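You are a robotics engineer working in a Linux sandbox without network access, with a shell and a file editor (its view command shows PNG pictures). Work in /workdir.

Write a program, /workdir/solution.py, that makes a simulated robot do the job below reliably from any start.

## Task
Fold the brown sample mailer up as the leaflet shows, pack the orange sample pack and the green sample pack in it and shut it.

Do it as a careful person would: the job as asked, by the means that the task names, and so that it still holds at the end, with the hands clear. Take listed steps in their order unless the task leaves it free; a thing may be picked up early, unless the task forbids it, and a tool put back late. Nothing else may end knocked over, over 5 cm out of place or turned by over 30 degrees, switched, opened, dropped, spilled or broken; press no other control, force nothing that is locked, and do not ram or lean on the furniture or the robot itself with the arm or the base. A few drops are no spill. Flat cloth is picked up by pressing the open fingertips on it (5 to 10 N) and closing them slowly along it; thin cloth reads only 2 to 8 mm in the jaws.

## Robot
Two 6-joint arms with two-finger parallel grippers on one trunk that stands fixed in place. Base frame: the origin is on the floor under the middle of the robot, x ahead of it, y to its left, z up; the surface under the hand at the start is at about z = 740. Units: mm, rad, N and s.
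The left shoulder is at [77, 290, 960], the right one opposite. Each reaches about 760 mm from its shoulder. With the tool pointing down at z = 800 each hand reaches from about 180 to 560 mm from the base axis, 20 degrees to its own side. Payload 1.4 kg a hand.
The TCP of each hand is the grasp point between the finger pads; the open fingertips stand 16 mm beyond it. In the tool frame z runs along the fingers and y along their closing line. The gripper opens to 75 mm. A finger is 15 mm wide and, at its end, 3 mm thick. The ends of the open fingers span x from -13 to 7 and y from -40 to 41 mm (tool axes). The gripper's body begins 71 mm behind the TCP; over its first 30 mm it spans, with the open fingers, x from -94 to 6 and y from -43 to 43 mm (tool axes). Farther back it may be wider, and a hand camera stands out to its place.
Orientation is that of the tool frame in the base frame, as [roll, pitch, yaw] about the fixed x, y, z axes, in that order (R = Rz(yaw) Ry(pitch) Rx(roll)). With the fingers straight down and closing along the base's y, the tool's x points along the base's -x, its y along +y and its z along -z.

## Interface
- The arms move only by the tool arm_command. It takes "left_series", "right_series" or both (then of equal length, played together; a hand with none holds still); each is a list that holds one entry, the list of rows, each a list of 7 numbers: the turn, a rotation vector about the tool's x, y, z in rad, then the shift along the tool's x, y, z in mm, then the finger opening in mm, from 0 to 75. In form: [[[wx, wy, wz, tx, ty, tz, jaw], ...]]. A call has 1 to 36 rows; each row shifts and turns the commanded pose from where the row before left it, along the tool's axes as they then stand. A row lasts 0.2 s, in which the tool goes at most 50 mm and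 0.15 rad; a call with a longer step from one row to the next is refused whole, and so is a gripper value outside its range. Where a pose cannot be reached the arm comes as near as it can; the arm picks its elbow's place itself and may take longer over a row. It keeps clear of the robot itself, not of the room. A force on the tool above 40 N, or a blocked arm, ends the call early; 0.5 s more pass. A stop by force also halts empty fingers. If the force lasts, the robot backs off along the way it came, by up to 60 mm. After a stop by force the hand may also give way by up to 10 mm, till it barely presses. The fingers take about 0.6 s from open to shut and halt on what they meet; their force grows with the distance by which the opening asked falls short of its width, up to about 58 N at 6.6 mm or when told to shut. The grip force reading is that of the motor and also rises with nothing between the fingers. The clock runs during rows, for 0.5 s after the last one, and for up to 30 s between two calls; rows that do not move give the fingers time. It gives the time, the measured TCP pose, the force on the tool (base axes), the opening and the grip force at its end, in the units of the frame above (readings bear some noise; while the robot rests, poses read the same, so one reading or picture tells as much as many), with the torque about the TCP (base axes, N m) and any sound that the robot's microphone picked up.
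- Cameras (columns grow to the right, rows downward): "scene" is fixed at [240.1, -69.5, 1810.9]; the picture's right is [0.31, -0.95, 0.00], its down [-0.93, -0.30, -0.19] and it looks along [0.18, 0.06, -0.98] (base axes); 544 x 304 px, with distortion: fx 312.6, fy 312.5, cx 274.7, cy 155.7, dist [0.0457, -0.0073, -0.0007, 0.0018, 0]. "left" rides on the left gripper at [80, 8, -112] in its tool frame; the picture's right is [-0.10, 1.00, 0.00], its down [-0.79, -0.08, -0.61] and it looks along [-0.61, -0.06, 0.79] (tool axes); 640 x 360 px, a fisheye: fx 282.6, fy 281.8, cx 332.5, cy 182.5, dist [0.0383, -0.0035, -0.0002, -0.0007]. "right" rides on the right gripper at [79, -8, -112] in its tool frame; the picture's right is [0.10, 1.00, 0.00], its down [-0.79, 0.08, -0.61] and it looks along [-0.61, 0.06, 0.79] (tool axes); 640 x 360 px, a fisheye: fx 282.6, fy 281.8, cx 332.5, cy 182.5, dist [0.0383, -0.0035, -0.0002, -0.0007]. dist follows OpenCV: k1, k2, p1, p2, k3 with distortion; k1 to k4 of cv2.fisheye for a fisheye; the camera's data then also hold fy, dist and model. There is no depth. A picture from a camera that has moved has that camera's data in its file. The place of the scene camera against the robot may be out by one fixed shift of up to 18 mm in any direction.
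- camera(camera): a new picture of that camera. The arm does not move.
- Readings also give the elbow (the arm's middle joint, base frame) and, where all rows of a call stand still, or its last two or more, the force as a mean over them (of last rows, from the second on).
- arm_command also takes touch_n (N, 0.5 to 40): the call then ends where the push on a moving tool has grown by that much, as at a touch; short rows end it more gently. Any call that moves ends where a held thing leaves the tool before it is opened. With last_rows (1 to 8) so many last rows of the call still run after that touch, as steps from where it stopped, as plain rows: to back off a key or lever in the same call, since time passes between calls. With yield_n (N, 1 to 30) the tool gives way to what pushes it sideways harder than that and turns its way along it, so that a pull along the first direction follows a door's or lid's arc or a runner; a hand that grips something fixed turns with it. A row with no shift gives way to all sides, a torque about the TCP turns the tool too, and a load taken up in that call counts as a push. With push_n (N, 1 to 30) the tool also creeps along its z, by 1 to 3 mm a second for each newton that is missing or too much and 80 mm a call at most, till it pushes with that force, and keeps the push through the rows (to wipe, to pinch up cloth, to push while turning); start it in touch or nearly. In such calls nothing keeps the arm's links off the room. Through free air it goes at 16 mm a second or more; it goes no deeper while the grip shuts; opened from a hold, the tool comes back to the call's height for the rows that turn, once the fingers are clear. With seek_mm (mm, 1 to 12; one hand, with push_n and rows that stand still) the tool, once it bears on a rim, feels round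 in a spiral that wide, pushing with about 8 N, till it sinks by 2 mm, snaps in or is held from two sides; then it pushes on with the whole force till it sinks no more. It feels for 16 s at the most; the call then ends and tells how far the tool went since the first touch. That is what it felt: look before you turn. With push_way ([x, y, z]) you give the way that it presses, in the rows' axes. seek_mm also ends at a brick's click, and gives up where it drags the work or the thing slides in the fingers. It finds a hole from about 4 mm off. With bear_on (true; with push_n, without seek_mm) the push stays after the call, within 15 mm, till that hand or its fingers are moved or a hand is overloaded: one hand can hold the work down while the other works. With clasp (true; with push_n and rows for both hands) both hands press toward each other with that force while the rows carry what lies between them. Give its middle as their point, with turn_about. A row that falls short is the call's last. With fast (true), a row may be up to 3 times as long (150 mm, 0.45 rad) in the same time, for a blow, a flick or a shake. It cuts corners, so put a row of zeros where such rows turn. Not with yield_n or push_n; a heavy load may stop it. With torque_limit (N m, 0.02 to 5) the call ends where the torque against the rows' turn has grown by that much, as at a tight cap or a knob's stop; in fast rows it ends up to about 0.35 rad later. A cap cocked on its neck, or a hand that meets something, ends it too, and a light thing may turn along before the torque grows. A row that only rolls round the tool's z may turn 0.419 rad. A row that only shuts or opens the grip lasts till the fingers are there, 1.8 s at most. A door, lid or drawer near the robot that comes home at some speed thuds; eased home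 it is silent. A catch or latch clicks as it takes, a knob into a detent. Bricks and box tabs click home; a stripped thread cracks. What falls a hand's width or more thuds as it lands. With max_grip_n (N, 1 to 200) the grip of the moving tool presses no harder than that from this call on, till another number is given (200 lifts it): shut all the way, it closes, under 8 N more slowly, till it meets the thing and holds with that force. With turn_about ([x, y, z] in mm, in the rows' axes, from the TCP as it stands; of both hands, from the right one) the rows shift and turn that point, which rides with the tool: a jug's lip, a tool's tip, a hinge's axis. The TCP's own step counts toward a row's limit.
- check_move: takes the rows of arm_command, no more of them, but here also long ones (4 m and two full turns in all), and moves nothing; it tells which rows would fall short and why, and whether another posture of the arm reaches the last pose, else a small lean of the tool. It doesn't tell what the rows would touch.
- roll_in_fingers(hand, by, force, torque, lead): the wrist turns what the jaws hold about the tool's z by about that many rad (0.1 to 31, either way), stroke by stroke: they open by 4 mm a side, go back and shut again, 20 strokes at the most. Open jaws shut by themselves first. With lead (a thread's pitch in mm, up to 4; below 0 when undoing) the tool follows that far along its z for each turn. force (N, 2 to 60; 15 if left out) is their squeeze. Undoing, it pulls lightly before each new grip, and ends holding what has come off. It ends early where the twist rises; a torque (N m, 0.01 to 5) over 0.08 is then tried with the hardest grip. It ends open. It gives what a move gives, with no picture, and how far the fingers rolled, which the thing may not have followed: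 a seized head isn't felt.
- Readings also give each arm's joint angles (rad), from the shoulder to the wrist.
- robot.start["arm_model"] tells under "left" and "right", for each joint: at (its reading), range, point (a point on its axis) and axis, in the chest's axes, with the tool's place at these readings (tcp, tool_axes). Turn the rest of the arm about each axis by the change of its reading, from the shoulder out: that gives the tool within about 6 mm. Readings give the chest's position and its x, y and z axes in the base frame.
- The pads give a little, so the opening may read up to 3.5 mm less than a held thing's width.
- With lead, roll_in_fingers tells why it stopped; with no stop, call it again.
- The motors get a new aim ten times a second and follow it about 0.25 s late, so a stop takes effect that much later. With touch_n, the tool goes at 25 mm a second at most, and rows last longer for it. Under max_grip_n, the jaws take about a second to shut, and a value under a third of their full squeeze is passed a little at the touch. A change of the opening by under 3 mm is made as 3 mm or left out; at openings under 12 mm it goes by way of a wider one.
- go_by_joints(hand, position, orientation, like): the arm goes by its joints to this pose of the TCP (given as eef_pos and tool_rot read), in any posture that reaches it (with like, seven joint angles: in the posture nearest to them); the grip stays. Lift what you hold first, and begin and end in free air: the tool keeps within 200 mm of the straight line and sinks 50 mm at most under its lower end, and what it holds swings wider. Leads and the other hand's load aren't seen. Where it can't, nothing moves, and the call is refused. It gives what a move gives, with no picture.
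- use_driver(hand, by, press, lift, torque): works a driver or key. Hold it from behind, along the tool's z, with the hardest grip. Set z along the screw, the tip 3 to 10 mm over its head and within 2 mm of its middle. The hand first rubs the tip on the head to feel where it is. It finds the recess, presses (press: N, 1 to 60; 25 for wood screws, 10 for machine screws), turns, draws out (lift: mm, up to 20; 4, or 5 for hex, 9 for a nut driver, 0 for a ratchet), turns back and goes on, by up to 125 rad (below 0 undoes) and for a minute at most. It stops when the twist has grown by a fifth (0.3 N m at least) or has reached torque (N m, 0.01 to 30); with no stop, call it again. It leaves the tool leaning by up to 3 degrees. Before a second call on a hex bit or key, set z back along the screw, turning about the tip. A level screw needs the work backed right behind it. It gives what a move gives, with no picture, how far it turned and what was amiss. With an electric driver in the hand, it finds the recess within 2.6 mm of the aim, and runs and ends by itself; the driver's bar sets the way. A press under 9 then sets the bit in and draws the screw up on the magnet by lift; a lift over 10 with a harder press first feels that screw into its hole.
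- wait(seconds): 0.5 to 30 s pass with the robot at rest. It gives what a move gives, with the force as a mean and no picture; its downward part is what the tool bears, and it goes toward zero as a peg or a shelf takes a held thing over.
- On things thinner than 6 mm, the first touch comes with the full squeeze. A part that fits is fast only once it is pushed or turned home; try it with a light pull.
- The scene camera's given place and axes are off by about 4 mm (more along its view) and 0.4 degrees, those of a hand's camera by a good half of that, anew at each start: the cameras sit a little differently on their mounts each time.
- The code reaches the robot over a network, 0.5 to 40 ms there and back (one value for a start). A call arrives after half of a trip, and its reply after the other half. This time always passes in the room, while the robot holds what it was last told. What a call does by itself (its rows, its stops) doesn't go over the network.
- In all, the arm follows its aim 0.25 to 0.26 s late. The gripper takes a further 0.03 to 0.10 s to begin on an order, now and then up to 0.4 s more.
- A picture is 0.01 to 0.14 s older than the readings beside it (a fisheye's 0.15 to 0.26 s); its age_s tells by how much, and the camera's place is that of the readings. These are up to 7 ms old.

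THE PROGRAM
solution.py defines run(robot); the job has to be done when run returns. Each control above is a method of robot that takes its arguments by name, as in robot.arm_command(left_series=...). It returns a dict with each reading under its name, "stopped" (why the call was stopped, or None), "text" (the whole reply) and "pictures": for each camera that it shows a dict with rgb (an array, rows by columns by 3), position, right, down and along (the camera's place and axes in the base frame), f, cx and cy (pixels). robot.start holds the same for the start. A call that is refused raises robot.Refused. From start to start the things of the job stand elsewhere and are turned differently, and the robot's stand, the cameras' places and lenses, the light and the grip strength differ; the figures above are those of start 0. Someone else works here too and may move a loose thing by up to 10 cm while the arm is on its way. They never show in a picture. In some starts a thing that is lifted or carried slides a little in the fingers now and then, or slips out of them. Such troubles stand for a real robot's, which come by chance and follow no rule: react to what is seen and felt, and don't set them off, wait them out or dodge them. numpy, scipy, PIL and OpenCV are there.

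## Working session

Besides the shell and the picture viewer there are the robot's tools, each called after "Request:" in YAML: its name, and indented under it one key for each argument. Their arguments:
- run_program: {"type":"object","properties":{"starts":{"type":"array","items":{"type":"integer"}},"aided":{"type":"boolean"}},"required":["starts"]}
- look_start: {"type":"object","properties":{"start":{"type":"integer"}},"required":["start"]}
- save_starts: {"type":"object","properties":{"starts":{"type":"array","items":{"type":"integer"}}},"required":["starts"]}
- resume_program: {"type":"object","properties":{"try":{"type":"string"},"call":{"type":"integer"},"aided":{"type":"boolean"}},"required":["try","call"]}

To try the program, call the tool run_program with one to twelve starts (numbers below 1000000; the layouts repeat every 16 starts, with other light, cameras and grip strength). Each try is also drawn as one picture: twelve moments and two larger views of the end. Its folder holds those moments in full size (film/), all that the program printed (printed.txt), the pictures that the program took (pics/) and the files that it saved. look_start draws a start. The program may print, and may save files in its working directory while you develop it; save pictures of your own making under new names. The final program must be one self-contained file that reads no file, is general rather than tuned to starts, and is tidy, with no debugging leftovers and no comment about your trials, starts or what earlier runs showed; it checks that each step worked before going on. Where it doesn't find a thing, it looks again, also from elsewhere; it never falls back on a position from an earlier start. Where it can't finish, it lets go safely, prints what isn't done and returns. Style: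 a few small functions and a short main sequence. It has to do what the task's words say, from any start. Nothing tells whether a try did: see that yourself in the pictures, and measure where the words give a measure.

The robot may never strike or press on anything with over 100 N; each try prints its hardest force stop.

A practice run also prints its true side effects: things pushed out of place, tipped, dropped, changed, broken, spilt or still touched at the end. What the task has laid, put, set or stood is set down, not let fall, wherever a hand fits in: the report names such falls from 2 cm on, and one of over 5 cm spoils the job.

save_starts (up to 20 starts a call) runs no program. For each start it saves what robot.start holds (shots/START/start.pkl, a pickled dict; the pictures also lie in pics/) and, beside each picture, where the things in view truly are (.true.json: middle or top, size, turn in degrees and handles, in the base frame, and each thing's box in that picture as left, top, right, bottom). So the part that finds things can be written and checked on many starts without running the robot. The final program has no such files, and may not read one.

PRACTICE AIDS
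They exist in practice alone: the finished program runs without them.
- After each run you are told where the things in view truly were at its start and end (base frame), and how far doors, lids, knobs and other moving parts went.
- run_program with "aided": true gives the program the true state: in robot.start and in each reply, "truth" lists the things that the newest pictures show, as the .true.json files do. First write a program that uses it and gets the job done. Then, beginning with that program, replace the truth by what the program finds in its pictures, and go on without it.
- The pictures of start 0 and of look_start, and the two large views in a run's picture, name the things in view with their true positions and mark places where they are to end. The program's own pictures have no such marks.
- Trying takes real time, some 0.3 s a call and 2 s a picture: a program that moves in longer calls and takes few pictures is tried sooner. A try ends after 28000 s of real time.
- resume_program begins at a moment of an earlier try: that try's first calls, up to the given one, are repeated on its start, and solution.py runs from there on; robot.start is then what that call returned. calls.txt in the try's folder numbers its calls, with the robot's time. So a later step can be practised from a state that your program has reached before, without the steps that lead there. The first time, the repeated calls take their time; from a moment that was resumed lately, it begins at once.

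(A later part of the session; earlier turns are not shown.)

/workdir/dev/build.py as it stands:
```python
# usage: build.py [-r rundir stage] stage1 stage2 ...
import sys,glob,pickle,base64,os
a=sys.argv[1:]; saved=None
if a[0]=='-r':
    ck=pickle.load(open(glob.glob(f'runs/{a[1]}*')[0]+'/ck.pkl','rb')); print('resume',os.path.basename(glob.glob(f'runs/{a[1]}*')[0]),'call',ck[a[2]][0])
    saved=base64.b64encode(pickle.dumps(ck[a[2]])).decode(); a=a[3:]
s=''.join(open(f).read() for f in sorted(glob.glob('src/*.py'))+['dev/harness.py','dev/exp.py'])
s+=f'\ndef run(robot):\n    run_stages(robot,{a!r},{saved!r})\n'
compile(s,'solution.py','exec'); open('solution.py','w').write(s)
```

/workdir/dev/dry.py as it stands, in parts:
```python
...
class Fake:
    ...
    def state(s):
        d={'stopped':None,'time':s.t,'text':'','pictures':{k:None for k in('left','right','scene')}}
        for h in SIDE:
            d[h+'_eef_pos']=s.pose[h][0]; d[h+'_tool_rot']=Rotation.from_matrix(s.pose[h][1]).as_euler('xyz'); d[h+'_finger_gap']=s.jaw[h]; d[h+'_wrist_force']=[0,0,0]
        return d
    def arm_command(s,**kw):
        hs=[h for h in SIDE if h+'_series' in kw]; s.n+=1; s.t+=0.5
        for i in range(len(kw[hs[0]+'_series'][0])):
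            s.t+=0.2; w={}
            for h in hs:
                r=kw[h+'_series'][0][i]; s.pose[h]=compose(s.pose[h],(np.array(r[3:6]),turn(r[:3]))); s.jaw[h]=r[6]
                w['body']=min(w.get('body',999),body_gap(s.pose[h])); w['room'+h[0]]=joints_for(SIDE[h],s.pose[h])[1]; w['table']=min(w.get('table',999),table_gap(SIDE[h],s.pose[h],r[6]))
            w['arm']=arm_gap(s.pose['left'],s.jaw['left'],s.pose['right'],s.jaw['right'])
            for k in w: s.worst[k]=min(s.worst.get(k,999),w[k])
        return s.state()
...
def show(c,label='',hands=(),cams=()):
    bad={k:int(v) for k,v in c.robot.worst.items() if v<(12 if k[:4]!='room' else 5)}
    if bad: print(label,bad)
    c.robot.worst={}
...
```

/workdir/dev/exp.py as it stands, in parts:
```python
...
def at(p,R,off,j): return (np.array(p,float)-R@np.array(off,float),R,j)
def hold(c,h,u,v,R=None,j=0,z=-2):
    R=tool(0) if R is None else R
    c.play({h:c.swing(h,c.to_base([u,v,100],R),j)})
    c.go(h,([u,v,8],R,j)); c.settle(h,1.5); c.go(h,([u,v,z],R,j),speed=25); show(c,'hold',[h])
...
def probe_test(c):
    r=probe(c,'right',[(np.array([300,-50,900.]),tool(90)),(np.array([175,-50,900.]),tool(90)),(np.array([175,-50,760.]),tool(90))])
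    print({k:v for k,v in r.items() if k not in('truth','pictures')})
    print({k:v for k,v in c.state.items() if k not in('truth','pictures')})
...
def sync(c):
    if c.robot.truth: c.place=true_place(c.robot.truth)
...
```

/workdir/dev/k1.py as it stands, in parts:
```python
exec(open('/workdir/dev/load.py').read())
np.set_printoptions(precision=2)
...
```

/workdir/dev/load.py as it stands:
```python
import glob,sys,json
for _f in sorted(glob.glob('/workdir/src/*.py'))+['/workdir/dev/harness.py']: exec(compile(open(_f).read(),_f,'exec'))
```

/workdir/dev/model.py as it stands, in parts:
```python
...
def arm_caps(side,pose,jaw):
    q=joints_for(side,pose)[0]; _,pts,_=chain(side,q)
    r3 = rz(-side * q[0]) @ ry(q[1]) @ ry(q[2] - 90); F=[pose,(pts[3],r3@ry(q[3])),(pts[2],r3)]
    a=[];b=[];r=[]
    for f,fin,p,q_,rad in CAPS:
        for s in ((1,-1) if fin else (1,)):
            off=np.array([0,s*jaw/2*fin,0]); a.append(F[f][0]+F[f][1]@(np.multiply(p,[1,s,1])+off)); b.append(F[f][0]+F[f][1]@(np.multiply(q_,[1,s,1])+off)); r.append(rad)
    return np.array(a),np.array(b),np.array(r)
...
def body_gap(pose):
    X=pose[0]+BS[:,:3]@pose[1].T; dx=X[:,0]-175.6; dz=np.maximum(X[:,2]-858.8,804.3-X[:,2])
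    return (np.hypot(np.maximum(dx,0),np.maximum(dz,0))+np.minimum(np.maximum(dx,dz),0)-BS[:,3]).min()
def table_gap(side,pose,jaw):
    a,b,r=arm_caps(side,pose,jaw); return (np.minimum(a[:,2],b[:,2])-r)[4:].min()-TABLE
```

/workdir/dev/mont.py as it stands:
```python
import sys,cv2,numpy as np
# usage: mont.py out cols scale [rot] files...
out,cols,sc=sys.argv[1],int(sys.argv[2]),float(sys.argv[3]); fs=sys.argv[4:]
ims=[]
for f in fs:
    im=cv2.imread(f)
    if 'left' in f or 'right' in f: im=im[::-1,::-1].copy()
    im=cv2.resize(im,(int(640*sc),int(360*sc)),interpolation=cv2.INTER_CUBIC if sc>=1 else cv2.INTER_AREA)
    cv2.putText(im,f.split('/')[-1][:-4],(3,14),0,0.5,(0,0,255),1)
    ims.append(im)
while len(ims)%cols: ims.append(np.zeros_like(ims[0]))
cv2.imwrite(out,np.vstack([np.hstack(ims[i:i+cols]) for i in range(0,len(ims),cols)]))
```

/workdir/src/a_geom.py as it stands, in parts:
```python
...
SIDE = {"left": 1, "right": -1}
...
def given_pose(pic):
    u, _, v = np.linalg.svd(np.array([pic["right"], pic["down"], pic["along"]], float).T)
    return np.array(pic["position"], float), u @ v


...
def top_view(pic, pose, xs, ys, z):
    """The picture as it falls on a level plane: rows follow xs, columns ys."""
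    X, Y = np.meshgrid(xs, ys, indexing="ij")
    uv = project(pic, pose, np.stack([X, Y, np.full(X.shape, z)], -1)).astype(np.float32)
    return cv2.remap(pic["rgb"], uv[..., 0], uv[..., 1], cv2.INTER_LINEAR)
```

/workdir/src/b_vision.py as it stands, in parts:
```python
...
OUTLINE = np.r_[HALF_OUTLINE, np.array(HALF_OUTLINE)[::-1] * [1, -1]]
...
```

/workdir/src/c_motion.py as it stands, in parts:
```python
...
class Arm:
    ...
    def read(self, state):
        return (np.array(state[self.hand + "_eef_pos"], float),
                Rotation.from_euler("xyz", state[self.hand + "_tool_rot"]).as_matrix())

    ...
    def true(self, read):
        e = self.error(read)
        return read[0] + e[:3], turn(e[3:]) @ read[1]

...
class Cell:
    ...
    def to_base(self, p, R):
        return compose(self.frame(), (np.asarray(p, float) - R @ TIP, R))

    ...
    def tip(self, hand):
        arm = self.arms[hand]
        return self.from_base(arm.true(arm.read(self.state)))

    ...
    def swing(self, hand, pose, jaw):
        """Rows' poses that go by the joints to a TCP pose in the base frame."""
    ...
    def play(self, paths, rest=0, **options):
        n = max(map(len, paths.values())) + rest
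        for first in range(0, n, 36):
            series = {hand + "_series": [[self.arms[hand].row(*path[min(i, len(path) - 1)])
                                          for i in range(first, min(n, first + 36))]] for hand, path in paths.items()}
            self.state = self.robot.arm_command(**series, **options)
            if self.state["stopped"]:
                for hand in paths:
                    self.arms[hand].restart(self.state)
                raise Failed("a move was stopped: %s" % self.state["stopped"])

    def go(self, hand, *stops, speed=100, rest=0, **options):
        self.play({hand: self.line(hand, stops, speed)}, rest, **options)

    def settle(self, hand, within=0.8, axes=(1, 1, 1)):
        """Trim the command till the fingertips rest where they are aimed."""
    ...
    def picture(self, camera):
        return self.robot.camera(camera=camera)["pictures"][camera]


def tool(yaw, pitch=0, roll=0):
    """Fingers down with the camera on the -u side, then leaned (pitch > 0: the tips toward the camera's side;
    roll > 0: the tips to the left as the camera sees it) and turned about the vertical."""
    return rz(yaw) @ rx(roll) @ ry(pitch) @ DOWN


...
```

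Request:
resume_program:
  try: "010_start14"
  call: 29
  aided: true

```text
start 14: the program ran to its end; ended at 82 s after 26 calls; force stops 0; side effects: sample mailer is still touched; picture: runs/020_start14/film.png
truly, at the start (base frame, mm): brown sample mailer middle [376.0, -46.0, 741.0], turned -94.0 degrees; orange sample pack middle [389.0, 332.0, 749.0], turned -132.0 degrees; brown sample mailer inside top [380.0, -47.0, 743.0], turned -94.0 degrees; green sample pack middle [453.0, -280.0, 749.0], turned -113.0 degrees; brown sample mailer left front ear middle [294.0, 83.0, 741.0], turned to -0.0 degrees (shut 90.0, open 0.0); brown sample mailer front wall middle [283.0, -39.0, 741.0], turned to 0.0 degrees (shut 90.0, open 0.0); brown sample mailer left outer wall middle [386.0, 83.0, 741.0], turned to 0.0 degrees (shut 90.0, open 0.0); brown sample mailer left wall top middle [389.0, 118.0, 741.0], turned to 0.0 degrees (shut 90.0, open 0.0); brown sample mailer left inner wall middle [391.0, 152.0, 741.0], turned to 0.0 degrees (shut 90.0, open 0.0); brown sample mailer left back ear middle [477.0, 69.0, 741.0], turned to 0.0 degrees (shut 90.0, open 0.0); brown sample mailer right inner wall middle [361.0, -245.0, 741.0], turned to 0.0 degrees (shut 90.0, open 0.0); brown sample mailer right front ear middle [275.0, -161.0, 741.0], turned to -0.0 degrees (shut 90.0, open 0.0); brown sample mailer back wall middle [469.0, -54.0, 741.0], turned to -0.0 degrees (shut 90.0, open 0.0); brown sample mailer right wall top middle [363.0, -211.0, 741.0], turned to 0.0 degrees (shut 90.0, open 0.0); brown sample mailer right outer wall middle [366.0, -176.0, 741.0], turned to 0.0 degrees (shut 90.0, open 0.0); brown sample mailer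 left lid wing middle [569.0, 50.0, 741.0], turned to 0.0 degrees (shut 90.0, open 0.0)
truly, at the end (base frame, mm): brown sample mailer middle [376.0, -46.0, 741.0], turned -94.0 degrees; orange sample pack middle [389.0, 332.0, 749.0], turned -132.0 degrees; brown sample mailer inside top [380.0, -47.0, 743.0], turned -94.0 degrees; green sample pack middle [453.0, -280.0, 749.0], turned -113.0 degrees; brown sample mailer left outer wall middle [386.0, 83.0, 742.0], turned to 0.0 degrees (shut 90.0, open 0.0); brown sample mailer left wall top middle [388.0, 118.0, 742.0], turned to -0.0 degrees (shut 90.0, open 0.0); brown sample mailer back wall middle [469.0, -54.0, 742.0], turned to 0.0 degrees (shut 90.0, open 0.0); brown sample mailer front wall middle [283.0, -39.0, 741.0], turned to 0.0 degrees (shut 90.0, open 0.0); brown sample mailer right inner wall middle [361.0, -245.0, 743.0], turned to -0.0 degrees (shut 90.0, open 0.0); brown sample mailer left back ear middle [477.0, 69.0, 742.0], turned to 0.0 degrees (shut 90.0, open 0.0); brown sample mailer left front ear middle [294.0, 83.0, 741.0], turned to 0.0 degrees (shut 90.0, open 0.0); brown sample mailer right wall top middle [363.0, -211.0, 742.0], turned to -0.1 degrees (shut 90.0, open 0.0); brown sample mailer left inner wall middle [391.0, 152.0, 742.0], turned to -0.0 degrees (shut 90.0, open 0.0); brown sample mailer right outer wall middle [366.0, -176.0, 742.0], turned to 0.8 degrees (shut 90.0, open 0.0); brown sample mailer right front ear middle [275.0, -162.0, 742.0], turned to -0.0 degrees (shut 90.0, open 0.0); brown sample mailer right back ear middle [458.0, -175.0, 742.0], turned to -0.0 degrees (shut 90.0, open 0.0)
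truly, parts that move: brown sample mailer left front ear turns from 90 (shut) to 0 (open) degrees: -0 at the start, -0 to -0 on the way, 0 at the end; brown sample mailer front wall turns from 90 (shut) to 0 (open) degrees: 0 at the start, 0 to 0 on the way, 0 at the end; brown sample mailer left outer wall turns from 90 (shut) to 0 (open) degrees: 0 at the start, 0 to 0 on the way, 0 at the end; brown sample mailer left wall top turns from 90 (shut) to 0 (open) degrees: 0 at the start, 0 to 0 on the way, -0 at the end; brown sample mailer left inner wall turns from 90 (shut) to 0 (open) degrees: 0 at the start, 0 to 0 on the way, -0 at the end; brown sample mailer left back ear turns from 90 (shut) to 0 (open) degrees: 0 at the start, 0 to 0 on the way, 0 at the end; brown sample mailer right inner wall turns from 90 (shut) to 0 (open) degrees: 0 at the start, 0 to 6 on the way, -0 at the end; brown sample mailer right front ear turns from 90 (shut) to 0 (open) degrees: -0 at the start, -0 to -0 on the way, -0 at the end
== flap_test call 29 t 43.0
34 hold: L[-1.4 49.6 0.9] e[-1.4 -0.4 4.9] f[-2 2 9] g0/42 |box [-0.1 0.1 -0.2] z0 t0| 
40 (-233, -2): R[ -0.4 -220.5 1.3] e[-0.4 -2.3 0.7] f[1 0 3] g30/0 |box [0. 0. 0.] z0 t0| 
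41 (-218, -2): R[ -0. -213.1 1. ] e[-0. -9.9 0.4] f[-4 -4 3] g31/2 |box [0. 0. 0.] z0 t0| 
42 (-218, 3): R[ 0.2 -213.1 5.6] e[ 0.2 -9.9 -0. ] f[-1 -4 -4] g31/2 |box [0. 0. 0.] z0 t0| Ro=1
43 (-216, 12): R[ -0.5 -212.2 14.8] e[ -0.5 -11. 0.2] f[ 0 -4 -2] g31/2 |box [0. 0. 0.] z0 t0| Ro=3 Rt=2 Ri=2
44 (-211, 30): R[ -0.7 -208.5 33.2] e[ -0.7 -12.2 0.6] f[-1 -4 -2] g30/1 |box [0. 0. 0.] z0 t0| Ro=7 Rt=6 Ri=6
45 (-200, 50): R[ -0.3 -190.9 54.2] e[-0.3 -5.6 1.6] f[ 0 0 -1] g30/0 |box [0. 0. 0.] z0 t0| 
46 (-185, 66): R[ 1.8 -173.6 70.4] e[ 1.8 -3.4 1.8] f[ 0 0 -2] g30/0 |box [0. 0. 0.] z0 t0| 
47 (-165, 80): R[ 2. -153.1 85. ] e[ 2. -2.8 2.4] f[-2 0 -1] g30/0 |box [0. 0. 0.] z0 t0| 
48 (-145, 88): R[ 2.3 -133. 92.9] e[ 2.3 -2.7 2.3] f[-4 -1 0] g30/0 |box [0. 0. 0.] z0 t0| 
49 (-125, 90): R[ 2.2 -113.5 93.1] e[ 2.2 -3.3 0.5] f[-4 -1 0] g30/0 |box [0. 0. 0.] z0 t0| 
52 off: |box [0. 0. 0.] z0 t0| 
54 10s: |box [0. 0. 0.] z0 t0| 
55 after flap_test: |box [0. 0. 0.] z0 t0|
```

```bash
cd /workdir && cat >> dev/exp.py <<'EOF'
def spat_test(c):
    hold(c,'left',0,70,tool(-30,0,0),j=40,z=-7); sync(c)
    h='right'; j=50; off=[0,-25,0]
    c.play({h:c.swing(h,c.to_base([-88,-220,80],tool(0,0,65)),j)})
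    for lean,u,edge in ((68,-88,-151),(50,-88,-151),(68,0,-228),(68,-33,-231)):
        R=tool(0,0,lean); sync(c); print('--',lean,u)
        c.go(h,at([u,edge-8,25],R,off,j),at([u,edge-8,7],R,off,j)); c.settle(h,1.5)
        for d,z in [(-6,-3),(3,-3),(8,-3),(16,-3),(16,12)]:
            c.go(h,at([u,edge+d,z],R,off,j),speed=20); print(c.tip(h)[0]+R@off,end=' '); show(c,(d,z),[h])
        c.picture(h)
        c.go(h,at([u,edge-10,12],R,off,j),at([u,edge-10,40],R,off,j))
EOF
python3 dev/dry.py 376 -46 -4 spat_test | grep "{\|LIM" | cut -c1-200; python3 dev/build.py -r 010 begin spat_test
```

```text
[ -85.7 -156.5   -2.9] (-6, -3) {'body': 0, 'table': 1}
[ -86.6 -147.4   -1. ] (3, -3) {'body': 4, 'table': 3}
[ -86.7 -142.4   -0.9] (8, -3) {'body': 4, 'table': 3}
[ -86.8 -134.4   -0.8] (16, -3) {'body': 5, 'table': 3}
[ -89.4 -134.2   15.5] (16, 12) {'body': 3, 'table': 8}
[ -88.5 -156.9   -4.4] (-6, -3) {'body': 1}
[ -87.8 -147.9   -2.7] (3, -3) {'body': 4}
[ -87.8 -143.    -2.8] (8, -3) {'body': 5}
[ -87.7 -134.9   -2.8] (16, -3) {'body': 6}
[ -91.2 -135.2   12.7] (16, 12) {'body': 4}
[   1.9 -233.2   -4.2] (-6, -3) {'body': 5, 'table': 0}
[   1.  -223.9   -1.9] (3, -3) {'table': 3}
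[   0.9 -218.9   -1.9] (8, -3) {'table': 3}
[   0.9 -210.9   -1.8] (16, -3) {'table': 3}
[  -1.4 -210.2   15.5] (16, 12) {'table': 8}
[ -31.3 -237.1   -5.5] (-6, -3) {'table': 0}
[ -31.6 -227.3   -2.7] (3, -3) {'table': 2}
[ -31.6 -222.3   -2.7] (8, -3) {'table': 2}
[ -31.7 -214.3   -2.6] (16, -3) {'table': 2}
[ -33.9 -213.5   14.9] (16, 12) {'table': 8}
resume 010_start14 call 29
```

Request:
resume_program:
  try: "010_start14"
  call: 29
  aided: true

```text
start 14: the program ran to its end; ended at 105 s after 57 calls; force stops 0; side effects: sample mailer is still touched; picture: runs/021_start14/film.png
truly, at the start (base frame, mm): brown sample mailer middle [376.0, -46.0, 741.0], turned -94.0 degrees; orange sample pack middle [389.0, 332.0, 749.0], turned -132.0 degrees; brown sample mailer inside top [380.0, -47.0, 743.0], turned -94.0 degrees; green sample pack middle [453.0, -280.0, 749.0], turned -113.0 degrees; brown sample mailer left front ear middle [294.0, 83.0, 741.0], turned to -0.0 degrees (shut 90.0, open 0.0); brown sample mailer front wall middle [283.0, -39.0, 741.0], turned to 0.0 degrees (shut 90.0, open 0.0); brown sample mailer left outer wall middle [386.0, 83.0, 741.0], turned to 0.0 degrees (shut 90.0, open 0.0); brown sample mailer left wall top middle [389.0, 118.0, 741.0], turned to 0.0 degrees (shut 90.0, open 0.0); brown sample mailer left inner wall middle [391.0, 152.0, 741.0], turned to 0.0 degrees (shut 90.0, open 0.0); brown sample mailer left back ear middle [477.0, 69.0, 741.0], turned to 0.0 degrees (shut 90.0, open 0.0); brown sample mailer right inner wall middle [361.0, -245.0, 741.0], turned to 0.0 degrees (shut 90.0, open 0.0); brown sample mailer right front ear middle [275.0, -161.0, 741.0], turned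 to -0.0 degrees (shut 90.0, open 0.0); brown sample mailer back wall middle [469.0, -54.0, 741.0], turned to -0.0 degrees (shut 90.0, open 0.0); brown sample mailer right wall top middle [363.0, -211.0, 741.0], turned to 0.0 degrees (shut 90.0, open 0.0); brown sample mailer right outer wall middle [366.0, -176.0, 741.0], turned to 0.0 degrees (shut 90.0, open 0.0); brown sample mailer left lid wing middle [569.0, 50.0, 741.0], turned to 0.0 degrees (shut 90.0, open 0.0)
truly, at the end (base frame, mm): brown sample mailer middle [376.0, -46.0, 741.0], turned -94.0 degrees; orange sample pack middle [389.0, 332.0, 749.0], turned -132.0 degrees; brown sample mailer inside top [380.0, -47.0, 743.0], turned -94.0 degrees; green sample pack middle [453.0, -280.0, 749.0], turned -113.0 degrees; brown sample mailer left outer wall middle [386.0, 83.0, 741.0], turned to 0.0 degrees (shut 90.0, open 0.0); brown sample mailer left wall top middle [389.0, 118.0, 741.0], turned to -0.0 degrees (shut 90.0, open 0.0); brown sample mailer left front ear middle [294.0, 83.0, 741.0], turned to 0.0 degrees (shut 90.0, open 0.0); brown sample mailer left back ear middle [477.0, 69.0, 741.0], turned to 0.0 degrees (shut 90.0, open 0.0); brown sample mailer front wall middle [283.0, -39.0, 742.0], turned to 0.0 degrees (shut 90.0, open 0.0); brown sample mailer back wall middle [469.0, -53.0, 741.0], turned to 0.0 degrees (shut 90.0, open 0.0); brown sample mailer left inner wall middle [391.0, 152.0, 741.0], turned to -0.0 degrees (shut 90.0, open 0.0); brown sample mailer right inner wall middle [361.0, -245.0, 741.0], turned to 0.0 degrees (shut 90.0, open 0.0); brown sample mailer right wall top middle [363.0, -211.0, 741.0], turned to 0.0 degrees (shut 90.0, open 0.0); brown sample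 mailer right outer wall middle [366.0, -176.0, 741.0], turned to -0.0 degrees (shut 90.0, open 0.0); brown sample mailer right front ear middle [275.0, -161.0, 742.0], turned to -0.0 degrees (shut 90.0, open 0.0); brown sample mailer left lid wing middle [569.0, 50.0, 741.0], turned to 0.0 degrees (shut 90.0, open 0.0)
truly, parts that move: brown sample mailer left front ear turns from 90 (shut) to 0 (open) degrees: -0 at the start, -0 to -0 on the way, 0 at the end; brown sample mailer front wall turns from 90 (shut) to 0 (open) degrees: 0 at the start, 0 to 0 on the way, 0 at the end; brown sample mailer left outer wall turns from 90 (shut) to 0 (open) degrees: 0 at the start, 0 to 0 on the way, 0 at the end; brown sample mailer left wall top turns from 90 (shut) to 0 (open) degrees: 0 at the start, 0 to 0 on the way, -0 at the end; brown sample mailer left inner wall turns from 90 (shut) to 0 (open) degrees: 0 at the start, 0 to 0 on the way, -0 at the end; brown sample mailer left back ear turns from 90 (shut) to 0 (open) degrees: 0 at the start, 0 to 0 on the way, 0 at the end; brown sample mailer right inner wall turns from 90 (shut) to 0 (open) degrees: 0 at the start, 0 to 0 on the way, 0 at the end; brown sample mailer right front ear turns from 90 (shut) to 0 (open) degrees: -0 at the start, -0 to -0 on the way, -0 at the end
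ow 2 (row 2: the arm would meet the robot's body; short by 12.0 mm and 0.0 rad)]
[ -84.2 -193.6   29.4] 43 (-6, -3): R[ -84.2 -184.3 52.6] e[ 3.8 -36.6 32.4] f[-2 0 2] g50/0 |box [0. 0. 0.] z0 t0| 
[ -84.7 -185.4   28.4] 44 (3, -3): R[ -84.7 -176. 51.6] e[ 3.3 -37.4 31.4] f[ 1 -2 -2] g50/0 |box [0. 0. 0.] z0 t0| 
[ -84.5 -181.2   27.2] 45 (8, -3): R[ -84.5 -171.8 50.3] e[ 3.5 -38.2 30.2] f[ 3 -2 -2] g50/0 |box [0. 0. 0.] z0 t0| 
[ -84.9 -173.7   26.9] 46 (16, -3): R[ -84.9 -164.4 50.1] e[ 3.1 -38.7 29.9] f[ 1 -3 -2] g50/0 |box [0. 0. 0.] z0 t0| 
[ -85.6 -172.9   41.1] 47 (16, 12): R[ -85.6 -163.5 64.3] e[ 2.4 -37.9 29.1] f[ 0 0 -3] g50/0 |box [0. 0. 0.] z0 t0| 
-- 50 -88
[ -87.9 -194.9   27.5] 55 (-6, -3): R[ -87.9 -178.8 46.6] e[ 0.1 -37.9 30.5] f[0 0 2] g50/0 |box [0. 0. 0.] z0 t0| 
[ -87.5 -186.2   26.5] 56 (3, -3): R[ -87.5 -170.1 45.7] e[ 0.5 -38.2 29.5] f[ 2 -1 -1] g50/0 |box [0. 0. 0.] z0 t0| 
[ -87.  -182.1   27.2] 57 (8, -3): R[ -87. -166.1 46.3] e[ 1. -39.1 30.2] f[ 2 -1 -2] g50/0 |box [0. 0. 0.] z0 t0| 
[ -86.7 -174.3   27. ] 58 (16, -3): R[ -86.7 -158.2 46.2] e[ 1.3 -39.3 30. ] f[ 2 -2 -2] g50/0 |box [0. 0. 0.] z0 t0| 
[ -87.  -173.8   41.8] 59 (16, 12): R[ -87. -157.7 61. ] e[ 1. -38.8 29.8] f[ 1 0 -3] g50/0 |box [0. 0. 0.] z0 t0| 
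-- 68 0
[   1.  -272.    31.1] 67 (-6, -3): R[ 1. -262.6 54.3] e[ 1. -38. 34.1] f[-1 0 1] g50/0 |box [0. 0. 0.] z0 t0| 
[  -1.  -262.6   29.7] 68 (3, -3): R[ -1. -253.3 52.9] e[ -1. -37.6 32.7] f[ 3 -2 -2] g50/0 |box [0. 0. 0.] z0 t0| 
[  -1.2 -257.4   29.9] 69 (8, -3): R[ -1.2 -248. 53. ] e[ -1.2 -37.4 32.9] f[ 3 -2 -3] g50/0 |box [0. 0. 0.] z0 t0| 
[  -0.9 -248.4   30. ] 70 (16, -3): R[ -0.9 -239. 53.1] e[ -0.9 -36.4 33. ] f[ 3 -3 -2] g50/0 |box [0. 0. 0.] z0 t0| 
[  -0.4 -248.6   44. ] 71 (16, 12): R[ -0.4 -239.2 67.1] e[ -0.4 -36.6 32. ] f[ 3 -2 -2] g50/0 |box [0. 0. 0.] z0 t0| 
-- 68 -33
[ -30.9 -274.7   31.6] 79 (-6, -3): R[ -30.9 -265.3 54.8] e[ 2.1 -37.7 34.6] f[-2 1 2] g50/0 |box [0. 0. 0.] z0 t0| 
[ -33.6 -266.    30.6] 80 (3, -3): R[ -33.6 -256.7 53.7] e[ -0.6 -38. 33.6] f[ 2 -3 -3] g50/0 |box [0. 0. 0.] z0 t0| 
[ -34.  -260.3   30.7] 81 (8, -3): R[ -34. -250.9 53.9] e[ -1. -37.3 33.7] f[ 1 -3 -2] g50/0 |box [0. 0. 0.] z0 t0| 
[ -33.4 -252.7   29.2] 82 (16, -3): R[ -33.4 -243.3 52.3] e[ -0.4 -37.7 32.2] f[ 2 -4 -3] g50/0 |box [0. 0. 0.] z0 t0| 
[ -32.4 -251.6   43.9] 83 (16, 12): R[ -32.4 -242.3 67.1] e[ 0.6 -36.6 31.9] f[ 2 -2 -3] g50/0 |box [0. 0. 0.] z0 t0| 
86 after spat_test: |box [0. 0. 0.] z0 t0|
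```

```bash
cd /workdir && head -15 runs/021_start14/printed.txt; python3 dev/mont.py v/a.png 2 1 $(ls runs/021_start14/pics/*.png | head -6)
```

```text
== spat_test call 29 t 43.0
36 hold: L[-1.4 70.9 0.4] e[-1.4 0.9 7.4] f[-3 2 14] g40/0 |box [-0.1 0.1 -0.2] z0 t0| 
-- 68 -88
  [call 38 right hand out of reach, approached as far as the arm can: row 2 (row 2: the arm would meet the robot's body; short by 12.0 mm and 0.0 rad)]
[ -84.2 -193.6   29.4] 43 (-6, -3): R[ -84.2 -184.3 52.6] e[ 3.8 -36.6 32.4] f[-2 0 2] g50/0 |box [0. 0. 0.] z0 t0| 
[ -84.7 -185.4   28.4] 44 (3, -3): R[ -84.7 -176. 51.6] e[ 3.3 -37.4 31.4] f[ 1 -2 -2] g50/0 |box [0. 0. 0.] z0 t0| 
[ -84.5 -181.2   27.2] 45 (8, -3): R[ -84.5 -171.8 50.3] e[ 3.5 -38.2 30.2] f[ 3 -2 -2] g50/0 |box [0. 0. 0.] z0 t0| 
[ -84.9 -173.7   26.9] 46 (16, -3): R[ -84.9 -164.4 50.1] e[ 3.1 -38.7 29.9] f[ 1 -3 -2] g50/0 |box [0. 0. 0.] z0 t0| 
[ -85.6 -172.9   41.1] 47 (16, 12): R[ -85.6 -163.5 64.3] e[ 2.4 -37.9 29.1] f[ 0 0 -3] g50/0 |box [0. 0. 0.] z0 t0| 
-- 50 -88
[ -87.9 -194.9   27.5] 55 (-6, -3): R[ -87.9 -178.8 46.6] e[ 0.1 -37.9 30.5] f[0 0 2] g50/0 |box [0. 0. 0.] z0 t0| 
[ -87.5 -186.2   26.5] 56 (3, -3): R[ -87.5 -170.1 45.7] e[ 0.5 -38.2 29.5] f[ 2 -1 -1] g50/0 |box [0. 0. 0.] z0 t0| 
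[ -87.  -182.1   27.2] 57 (8, -3): R[ -87. -166.1 46.3] e[ 1. -39.1 30.2] f[ 2 -1 -2] g50/0 |box [0. 0. 0.] z0 t0| 
[ -86.7 -174.3   27. ] 58 (16, -3): R[ -86.7 -158.2 46.2] e[ 1.3 -39.3 30. ] f[ 2 -2 -2] g50/0 |box [0. 0. 0.] z0 t0| 
[ -87.  -173.8   41.8] 59 (16, 12): R[ -87. -157.7 61. ] e[ 1. -38.8 29.8] f[ 1 0 -3] g50/0 |box [0. 0. 0.] z0 t0| 
```

```bash
cd /workdir && cat > dev/t11.py <<'EOF'
exec(open('/workdir/dev/load.py').read())
ims=[]; res=3.6
xs,ys=np.arange(1050,0,-res),np.arange(700,-700,-res)
for s in range(16):
    st=pickle.load(open(f'shots/{s}/start.pkl','rb')); pic=st['pictures']['scene']
    im=top_view(pic,given_pose(pic),xs,ys,741)[...,::-1].copy()
    P=OUTLINE+[380,0]; cv2.polylines(im,[np.c_[(700-P[:,1])/res,(1050-P[:,0])/res].astype(np.int32)],True,(0,0,255),1)
    T=json.load(open(glob.glob(f'shots/{s}/pics/*scene*.true.json')[0]))['things']
    for t in T:
        if 'pack' in t['name']: cv2.circle(im,(int((700-t['centre'][1])/res),int((1050-t['centre'][0])/res)),16,(255,0,0),1)
    cv2.putText(im,str(s),(5,20),0,0.7,(0,255,255),2); ims.append(im)
cv2.imwrite('v/a.png',np.vstack([np.hstack(ims[i:i+4]) for i in range(0,16,4)]))
EOF
python3 dev/t11.py
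cat > dev/c5.py <<'EOF'
exec(open('/workdir/dev/load.py').read()); exec(open('/workdir/dev/model.py').read())
S=pickle.load(open('dev/colS.pkl','rb')); B=[d for d in S if 'body' in d['m'][1]]
G=[arm_caps(SIDE[d['h']],(d['p'],d['R']),d['jaw']) for d in B]
X=np.array([np.r_[a,b] for a,b,r in G]); r=np.r_[G[0][2],G[0][2]]
def boxd(X,b):
    dx=X[...,0]-b[0]; dz=np.maximum(X[...,2]-b[2],b[1]-X[...,2])
    return np.hypot(np.maximum(dx,0),np.maximum(dz,0))+np.minimum(np.maximum(dx,dz),0)
for x0 in ([130,820,890,40],[190,780,870,10]):
    f=lambda x:(boxd(X,x)-r).min(1)-x[3]
    s=least_squares(f,x0,loss='soft_l1',f_scale=2); print(s.x,np.percentile(s.fun,[0,5,25,50,75,95,100]))
for i in np.argsort(-abs(s.fun))[:10]: k=(boxd(X,s.x)-r)[i].argmin(); print(s.fun[i].round(),B[i]['p'],k,X[i,k],X[i][(X[i,:,0]-r).argmin()])
EOF
python3 dev/c5.py
```

```text
[162.7 813.3 860.8   4.5] [-32.2  -8.9  -3.4   0.    5.1  13.5  30.6]
[164.1 806.8 861.6   3. ] [-31.5  -8.9  -3.4  -0.1   5.   13.2  30.8]
-32.0 [ 150.5 -439.1  772.2] 7 [ 116.6 -470.7  845.1] [  86.4 -386.6  891.3]
31.0 [ 194.2 -165.9  894.7] 0 [ 180.1 -127.4  895.9] [  64.1 -298.1 1245.8]
27.0 [ 203.  -250.3  844.3] 0 [ 198.  -210.7  853.3] [ 133.9 -317.7  952.6]
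-22.0 [147.8 436.4 836.3] 0 [124.8 467.2 822.2] [ 102.6  355.9 1238.8]
22.0 [225.7  37.1 834.8] 2 [193.3  15.3 821.2] [ 139.8  -88.2 1208.5]
21.0 [206.4  -2.7 851.2] 2 [192.2 -37.1 833.2] [ 101.2 -152.4 1235.7]
18.0 [220.  232.8 857.9] 3 [189.3 247.6 834.6] [  11.7  340.9 1213. ]
18.0 [225.   71.2 811.9] 2 [188.3  55.1 801.7] [ 164.4  -89.3 1199.7]
17.0 [161.6 117.6 891.1] 8 [136.8 233.9 893.4] [  88.6  293.2 1223.2]
-16.0 [270.  322.8 793. ] 11 [161.5 389.3 862.7] [  91.4  300.8 1214.8]
```

View /workdir/v/a.png

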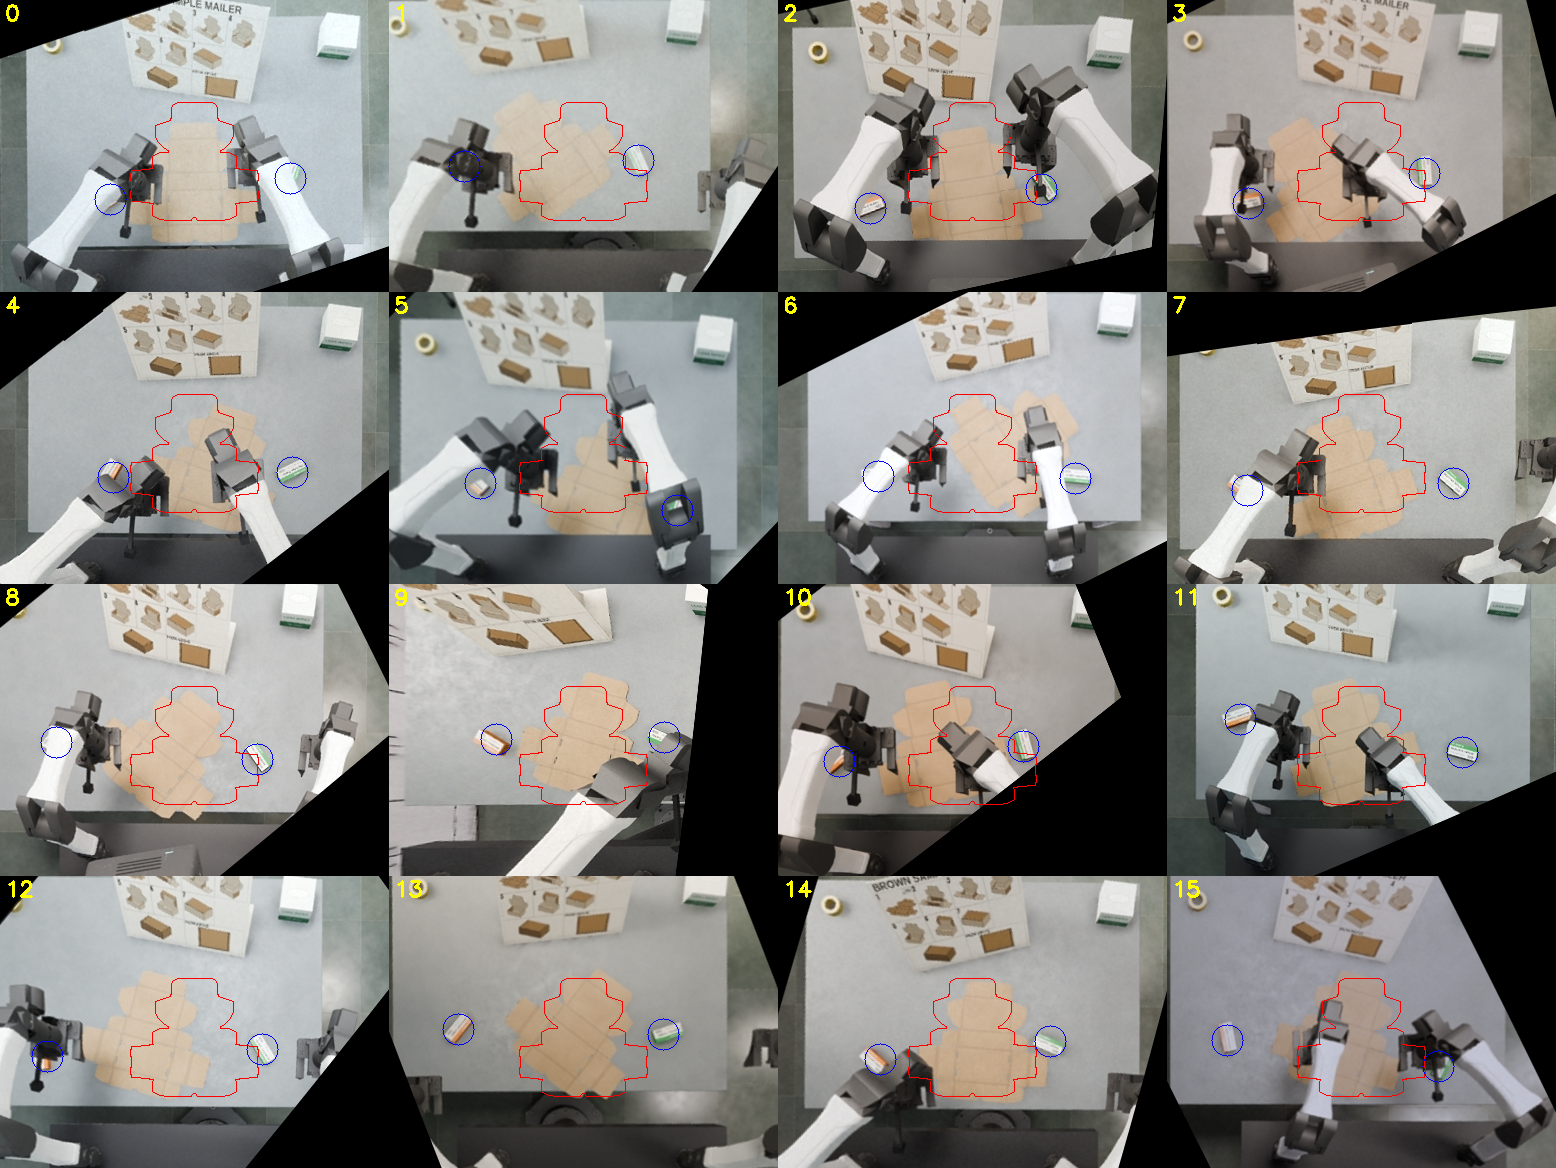

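```bash
cd /workdir && python3 - <<'EOF'
s=open('src/c_motion.py').read()
s=s.replace("""            if self.state["stopped"]:
""","""            if self.state["stopped"] or "out of reach" in self.state["text"]:
""").replace("""% self.state["stopped"])""","""% (self.state["stopped"] or "out of reach"))""")
open('src/c_motion.py','w').write(s)
s=open('dev/model.py').read()
i=s.index('BS=');j=s.index('def table_gap')
s=s[:i]+'''def body_gap(side,pose,jaw):
    a,b,r=arm_caps(side,pose,jaw); X=np.r_[a,b]; dx=X[:,0]-163; dz=np.maximum(X[:,2]-861,810-X[:,2])
    return (np.hypot(np.maximum(dx,0),np.maximum(dz,0))+np.minimum(np.maximum(dx,dz),0)-np.r_[r,r]).min()-6
'''+s[j:]
open('dev/model.py','w').write(s)
s=open('dev/dry.py').read().replace("body_gap(s.pose[h])","body_gap(SIDE[h],s.pose[h],r[6])"); open('dev/dry.py','w').write(s)
EOF
cat >> dev/exp.py <<'EOF'
def spat_test(c):
    hold(c,'right',0,-50,tool(30,0,0),j=40,z=-7); sync(c)
    h='left'; j=60; off=[0,30,0]
    c.play({h:c.swing(h,c.to_base([0,220,100],tool(0,0,-65)),j)})
    for lean,u,edge in ((68,88,151),(50,88,151),(68,0,228),(68,33,231)):
        R=tool(0,0,-lean); sync(c); print('--',lean,u)
        c.go(h,at([u,edge+8,25],R,off,j),at([u,edge+8,7],R,off,j)); c.settle(h,1.5)
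        for d,z in [(-6,-3),(3,-3),(8,-3),(16,-3),(16,12)]:
            c.go(h,at([u,edge-d,z],R,off,j),speed=20); print(c.tip(h)[0]+R@off,end=' '); show(c,(d,z),[h])
        c.picture(h)
        c.go(h,at([u,edge+10,12],R,off,j),at([u,edge+10,40],R,off,j))
EOF
python3 -c "
import json,glob
print([ (t['name'],t['centre'],t['yaw']) for t in json.load(open(glob.glob('shots/15/pics/*scene*.true.json')[0]))['things'] if 'yaw' in t and 'centre' in t])"
python3 dev/dry.py 400 0 5 spat_test | grep "{\|LIM" | cut -c1-200; python3 dev/build.py begin spat_test
```

```text
[('brown sample mailer', [391.0, 93.0, 741.0], -108.0), ('orange sample pack', [458.0, 483.0, 749.0], 11.0), ('green sample pack', [363.0, -279.0, 749.0], 155.0)]
[ 90.3 156.5  -2.6] (-6, -3) {'table': 2}
[ 89.4 147.9  -1.4] (3, -3) {'table': 2}
[ 89.6 143.3  -2.3] (8, -3) {'table': 3}
[ 89.8 135.5  -3. ] (16, -3) {'table': 3}
[ 87.2 135.7  12.2] (16, 12) {'table': 6}
[  1.1 232.9  -3. ] (-6, -3) {'table': 1}
[ -0.1 223.7  -0.7] (3, -3) {'table': 4}
[ -0.2 218.7  -0.7] (8, -3) {'table': 4}
[ -0.3 210.7  -0.6] (16, -3) {'table': 4}
[ -2.8 210.4  15.9] (16, 12) {'table': 8}
[ 35.9 236.6  -3.3] (-6, -3) {'table': 1}
[ 34.8 227.4  -0.9] (3, -3) {'table': 3}
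[ 34.8 222.4  -0.9] (8, -3) {'table': 3}
[ 34.7 214.4  -0.8] (16, -3) {'table': 3}
[ 32.1 214.1  15.7] (16, 12) {'table': 8}
```

Request:
run_program:
  starts: [15]
  aided: true

```text
start 15: the program ran to its end; ended at 58 s after 36 calls; force stops 1, the hardest at 61 N; side effects: sample mailer is still touched; picture: runs/022_start15/film.png
truly, at the start (base frame, mm): brown sample mailer middle [391.0, 93.0, 741.0], turned -108.0 degrees; orange sample pack middle [458.0, 483.0, 749.0], turned 11.0 degrees; brown sample mailer inside top [394.0, 92.0, 743.0], turned -108.0 degrees; green sample pack middle [363.0, -279.0, 749.0], turned 155.0 degrees; brown sample mailer right inner wall middle [331.0, -96.0, 741.0], turned to 0.0 degrees (shut 90.0, open 0.0); brown sample mailer right wall top middle [341.0, -64.0, 741.0], turned to 0.0 degrees (shut 90.0, open 0.0); brown sample mailer right outer wall middle [352.0, -31.0, 741.0], turned to 0.0 degrees (shut 90.0, open 0.0); brown sample mailer left front ear middle [340.0, 238.0, 741.0], turned to -0.0 degrees (shut 90.0, open 0.0); brown sample mailer right front ear middle [266.0, 4.0, 741.0], turned to -0.0 degrees (shut 90.0, open 0.0); brown sample mailer right back ear middle [441.0, -51.0, 741.0], turned to 0.0 degrees (shut 90.0, open 0.0); brown sample mailer left outer wall middle [430.0, 217.0, 741.0], turned to 0.0 degrees (shut 90.0, open 0.0); brown sample mailer front wall middle [302.0, 121.0, 741.0], turned to 0.0 degrees (shut 90.0, open 0.0); brown sample mailer left wall top middle [440.0, 251.0, 741.0], turned to 0.0 degrees (shut 90.0, open 0.0); brown sample mailer left inner wall middle [451.0, 283.0, 741.0], turned to 0.0 degrees (shut 90.0, open 0.0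); brown sample mailer right lid wing middle [534.0, -68.0, 741.0], turned to 0.0 degrees (shut 90.0, open 0.0); brown sample mailer left back ear middle [515.0, 183.0, 741.0], turned to 0.0 degrees (shut 90.0, open 0.0)
truly, at the end (base frame, mm): brown sample mailer middle [391.0, 93.0, 741.0], turned -108.0 degrees; orange sample pack middle [458.0, 483.0, 749.0], turned 11.0 degrees; brown sample mailer inside top [394.0, 92.0, 743.0], turned -108.0 degrees; green sample pack middle [363.0, -279.0, 749.0], turned 155.0 degrees; brown sample mailer right outer wall middle [352.0, -31.0, 742.0], turned to 0.0 degrees (shut 90.0, open 0.0); brown sample mailer front wall middle [302.0, 121.0, 742.0], turned to 0.0 degrees (shut 90.0, open 0.0); brown sample mailer back wall middle [480.0, 65.0, 741.0], turned to 0.0 degrees (shut 90.0, open 0.0); brown sample mailer right wall top middle [341.0, -64.0, 742.0], turned to -0.0 degrees (shut 90.0, open 0.0); brown sample mailer right front ear middle [266.0, 4.0, 742.0], turned to 0.0 degrees (shut 90.0, open 0.0); brown sample mailer right back ear middle [441.0, -51.0, 742.0], turned to 0.0 degrees (shut 90.0, open 0.0); brown sample mailer left inner wall middle [451.0, 283.0, 741.0], turned to 0.0 degrees (shut 90.0, open 0.0); brown sample mailer right inner wall middle [331.0, -96.0, 742.0], turned to -0.0 degrees (shut 90.0, open 0.0); brown sample mailer left wall top middle [440.0, 251.0, 741.0], turned to 0.0 degrees (shut 90.0, open 0.0); brown sample mailer left outer wall middle [430.0, 217.0, 741.0], turned to -0.0 degrees (shut 90.0, open 0.0); brown sample mailer left back ear middle [515.0, 183.0, 741.0], turned to -0.0 degrees (shut 90.0, open 0.0); brown sample mailer lid middle [567.0, 38.0, 741.0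], turned to -0.0 degrees (shut 90.0, open 0.0)
truly, parts that move: brown sample mailer right inner wall turns from 90 (shut) to 0 (open) degrees: 0 at the start, 0 to 0 on the way, -0 at the end; brown sample mailer right wall top turns from 90 (shut) to 0 (open) degrees: 0 at the start, 0 to 0 on the way, -0 at the end; brown sample mailer right outer wall turns from 90 (shut) to 0 (open) degrees: 0 at the start, 0 to 0 on the way, 0 at the end; brown sample mailer left front ear turns from 90 (shut) to 0 (open) degrees: -0 at the start, -0 to -0 on the way, -0 at the end; brown sample mailer right front ear turns from 90 (shut) to 0 (open) degrees: -0 at the start, -0 to -0 on the way, 0 at the end; brown sample mailer right back ear turns from 90 (shut) to 0 (open) degrees: 0 at the start, 0 to 0 on the way, 0 at the end; brown sample mailer left outer wall turns from 90 (shut) to 0 (open) degrees: 0 at the start, 0 to 0 on the way, -0 at the end; brown sample mailer front wall turns from 90 (shut) to 0 (open) degrees: 0 at the start, 0 to 0 on the way, 0 at the end
== begin call 0 t 0.0
[400.  90. -18.] 0.8576771 [391.  93. -18.]
left 251; left 249; left 248; left 218; left 215; left 206; right 253; right 260; right 265; right 222; right 244; right 215; left [  77.8    9.2 -111.2] [ -0.3  -0.6  -0.5   3.1  -0.4   1.   -1.5   0.9  -2.    9.4   0.3 -10.1  -0.1   0.1   0.4   0.1  -0.2   0.1   0.3   1.4]
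right [  79.3   -7.  -111.7] [-0.2 -0.5  0.2 -0.5 -1.2 -2.7 -2.  -0.3  0.1 -0.3 -1.2 -3.5 -0.1 -0.3 -0.8 -0.3 -0.2  0.   0.   0.9]
[390.7  93.  -17.4]
29 after begin: |box [ 0.3 -0. -0.6] z0 t0| 
== spat_test call 29 t 45.2
35 hold: R[ -1.9 -50.1 -0.1] e[-1.9 -0.1 6.9] f[ 4 4 15] g40/0 |box [-0.2 0.5 -0.1] z0 t0| 
LIMIT left [-22.  30.  75.  88.  75. -36.] -0.5 [361. 399. 957.]
LIMIT left [-22.  37.  68.  93.  71. -39.] -4.8 [376. 392. 949.]
LIMIT left [-21.  44.  61.  97.  68. -42.] -9.0 [391. 384. 939.]
LIMIT left [-20.  50.  55. 101.  64. -44.] -13.3 [404. 376. 929.]
LIMIT left [-20.  57.  48. 106.  60. -47.] -17.6 [415. 367. 917.]
LIMIT left [-19.  63.  41. 110.  57. -49.] -21.8 [424. 357. 904.]
LIMIT left [-19.  70.  34. 114.  53. -52.] -26.1 [432. 346. 890.]
LIMIT left [-18.  76.  27. 118.  49. -55.] -30.4 [438. 335. 876.]
LIMIT left [-17.  83.  21. 123.  45. -57.] -34.7 [441. 324. 861.]
LIMIT left [-17.  89.  15. 126.  42. -60.] -38.1 [443. 312. 847.]
  [call 36 stopped: stopped in row 13 (left hand): the force on the tool passed its limit at 61 N (the readings are from after the stop); the commanded pose is now the measured one]
  [call 36 stops so far: 1, the hardest at 61 N]
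  [call 36 stopped in row 13 (left hand): the force on the tool passed its limit at 61 N (the readings are from after the stop); the commanded pose is now the measured one]
Traceback (most recent call last):
  File "solution.py", line 495, in run_stages
    eval(name if '(' in name else name+'(c)')
    ~~~~^^^^^^^^^^^^^^^^^^^^^^^^^^^^^^^^^^^^^
  File "<string>", line 1, in <module>
  File "solution.py", line 783, in spat_test
    c.play({h:c.swing(h,c.to_base([0,220,100],tool(0,0,-65)),j)})
    ~~~~~~^^^^^^^^^^^^^^^^^^^^^^^^^^^^^^^^^^^^^^^^^^^^^^^^^^^^^^^
  File "solution.py", line 365, in play
    raise Failed("a move was stopped: %s" % (self.state["stopped"] or "out of reach"))
<run_path>.Failed: a move was stopped: stopped in row 13 (left hand): the force on the tool passed its limit at 61 N (the readings are from after the stop); the commanded pose is now the measured one
```

```bash
cd /workdir && head -15 runs/022_start15/printed.txt; python3 dev/mont.py v/a.png 2 1 $(ls runs/022_start15/pics/*.png | tail -4)
```

```text
== begin call 0 t 0.0
[400.  90. -18.] 0.8576771 [391.  93. -18.]
left 251; left 249; left 248; left 218; left 215; left 206; right 253; right 260; right 265; right 222; right 244; right 215; left [  77.8    9.2 -111.2] [ -0.3  -0.6  -0.5   3.1  -0.4   1.   -1.5   0.9  -2.    9.4   0.3 -10.1  -0.1   0.1   0.4   0.1  -0.2   0.1   0.3   1.4]
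right [  79.3   -7.  -111.7] [-0.2 -0.5  0.2 -0.5 -1.2 -2.7 -2.  -0.3  0.1 -0.3 -1.2 -3.5 -0.1 -0.3 -0.8 -0.3 -0.2  0.   0.   0.9]
[390.7  93.  -17.4]
29 after begin: |box [ 0.3 -0. -0.6] z0 t0| 
== spat_test call 29 t 45.2
35 hold: R[ -1.9 -50.1 -0.1] e[-1.9 -0.1 6.9] f[ 4 4 15] g40/0 |box [-0.2 0.5 -0.1] z0 t0| 
LIMIT left [-22.  30.  75.  88.  75. -36.] -0.5 [361. 399. 957.]
LIMIT left [-22.  37.  68.  93.  71. -39.] -4.8 [376. 392. 949.]
LIMIT left [-21.  44.  61.  97.  68. -42.] -9.0 [391. 384. 939.]
LIMIT left [-20.  50.  55. 101.  64. -44.] -13.3 [404. 376. 929.]
LIMIT left [-20.  57.  48. 106.  60. -47.] -17.6 [415. 367. 917.]
LIMIT left [-19.  63.  41. 110.  57. -49.] -21.8 [424. 357. 904.]
LIMIT left [-19.  70.  34. 114.  53. -52.] -26.1 [432. 346. 890.]
```

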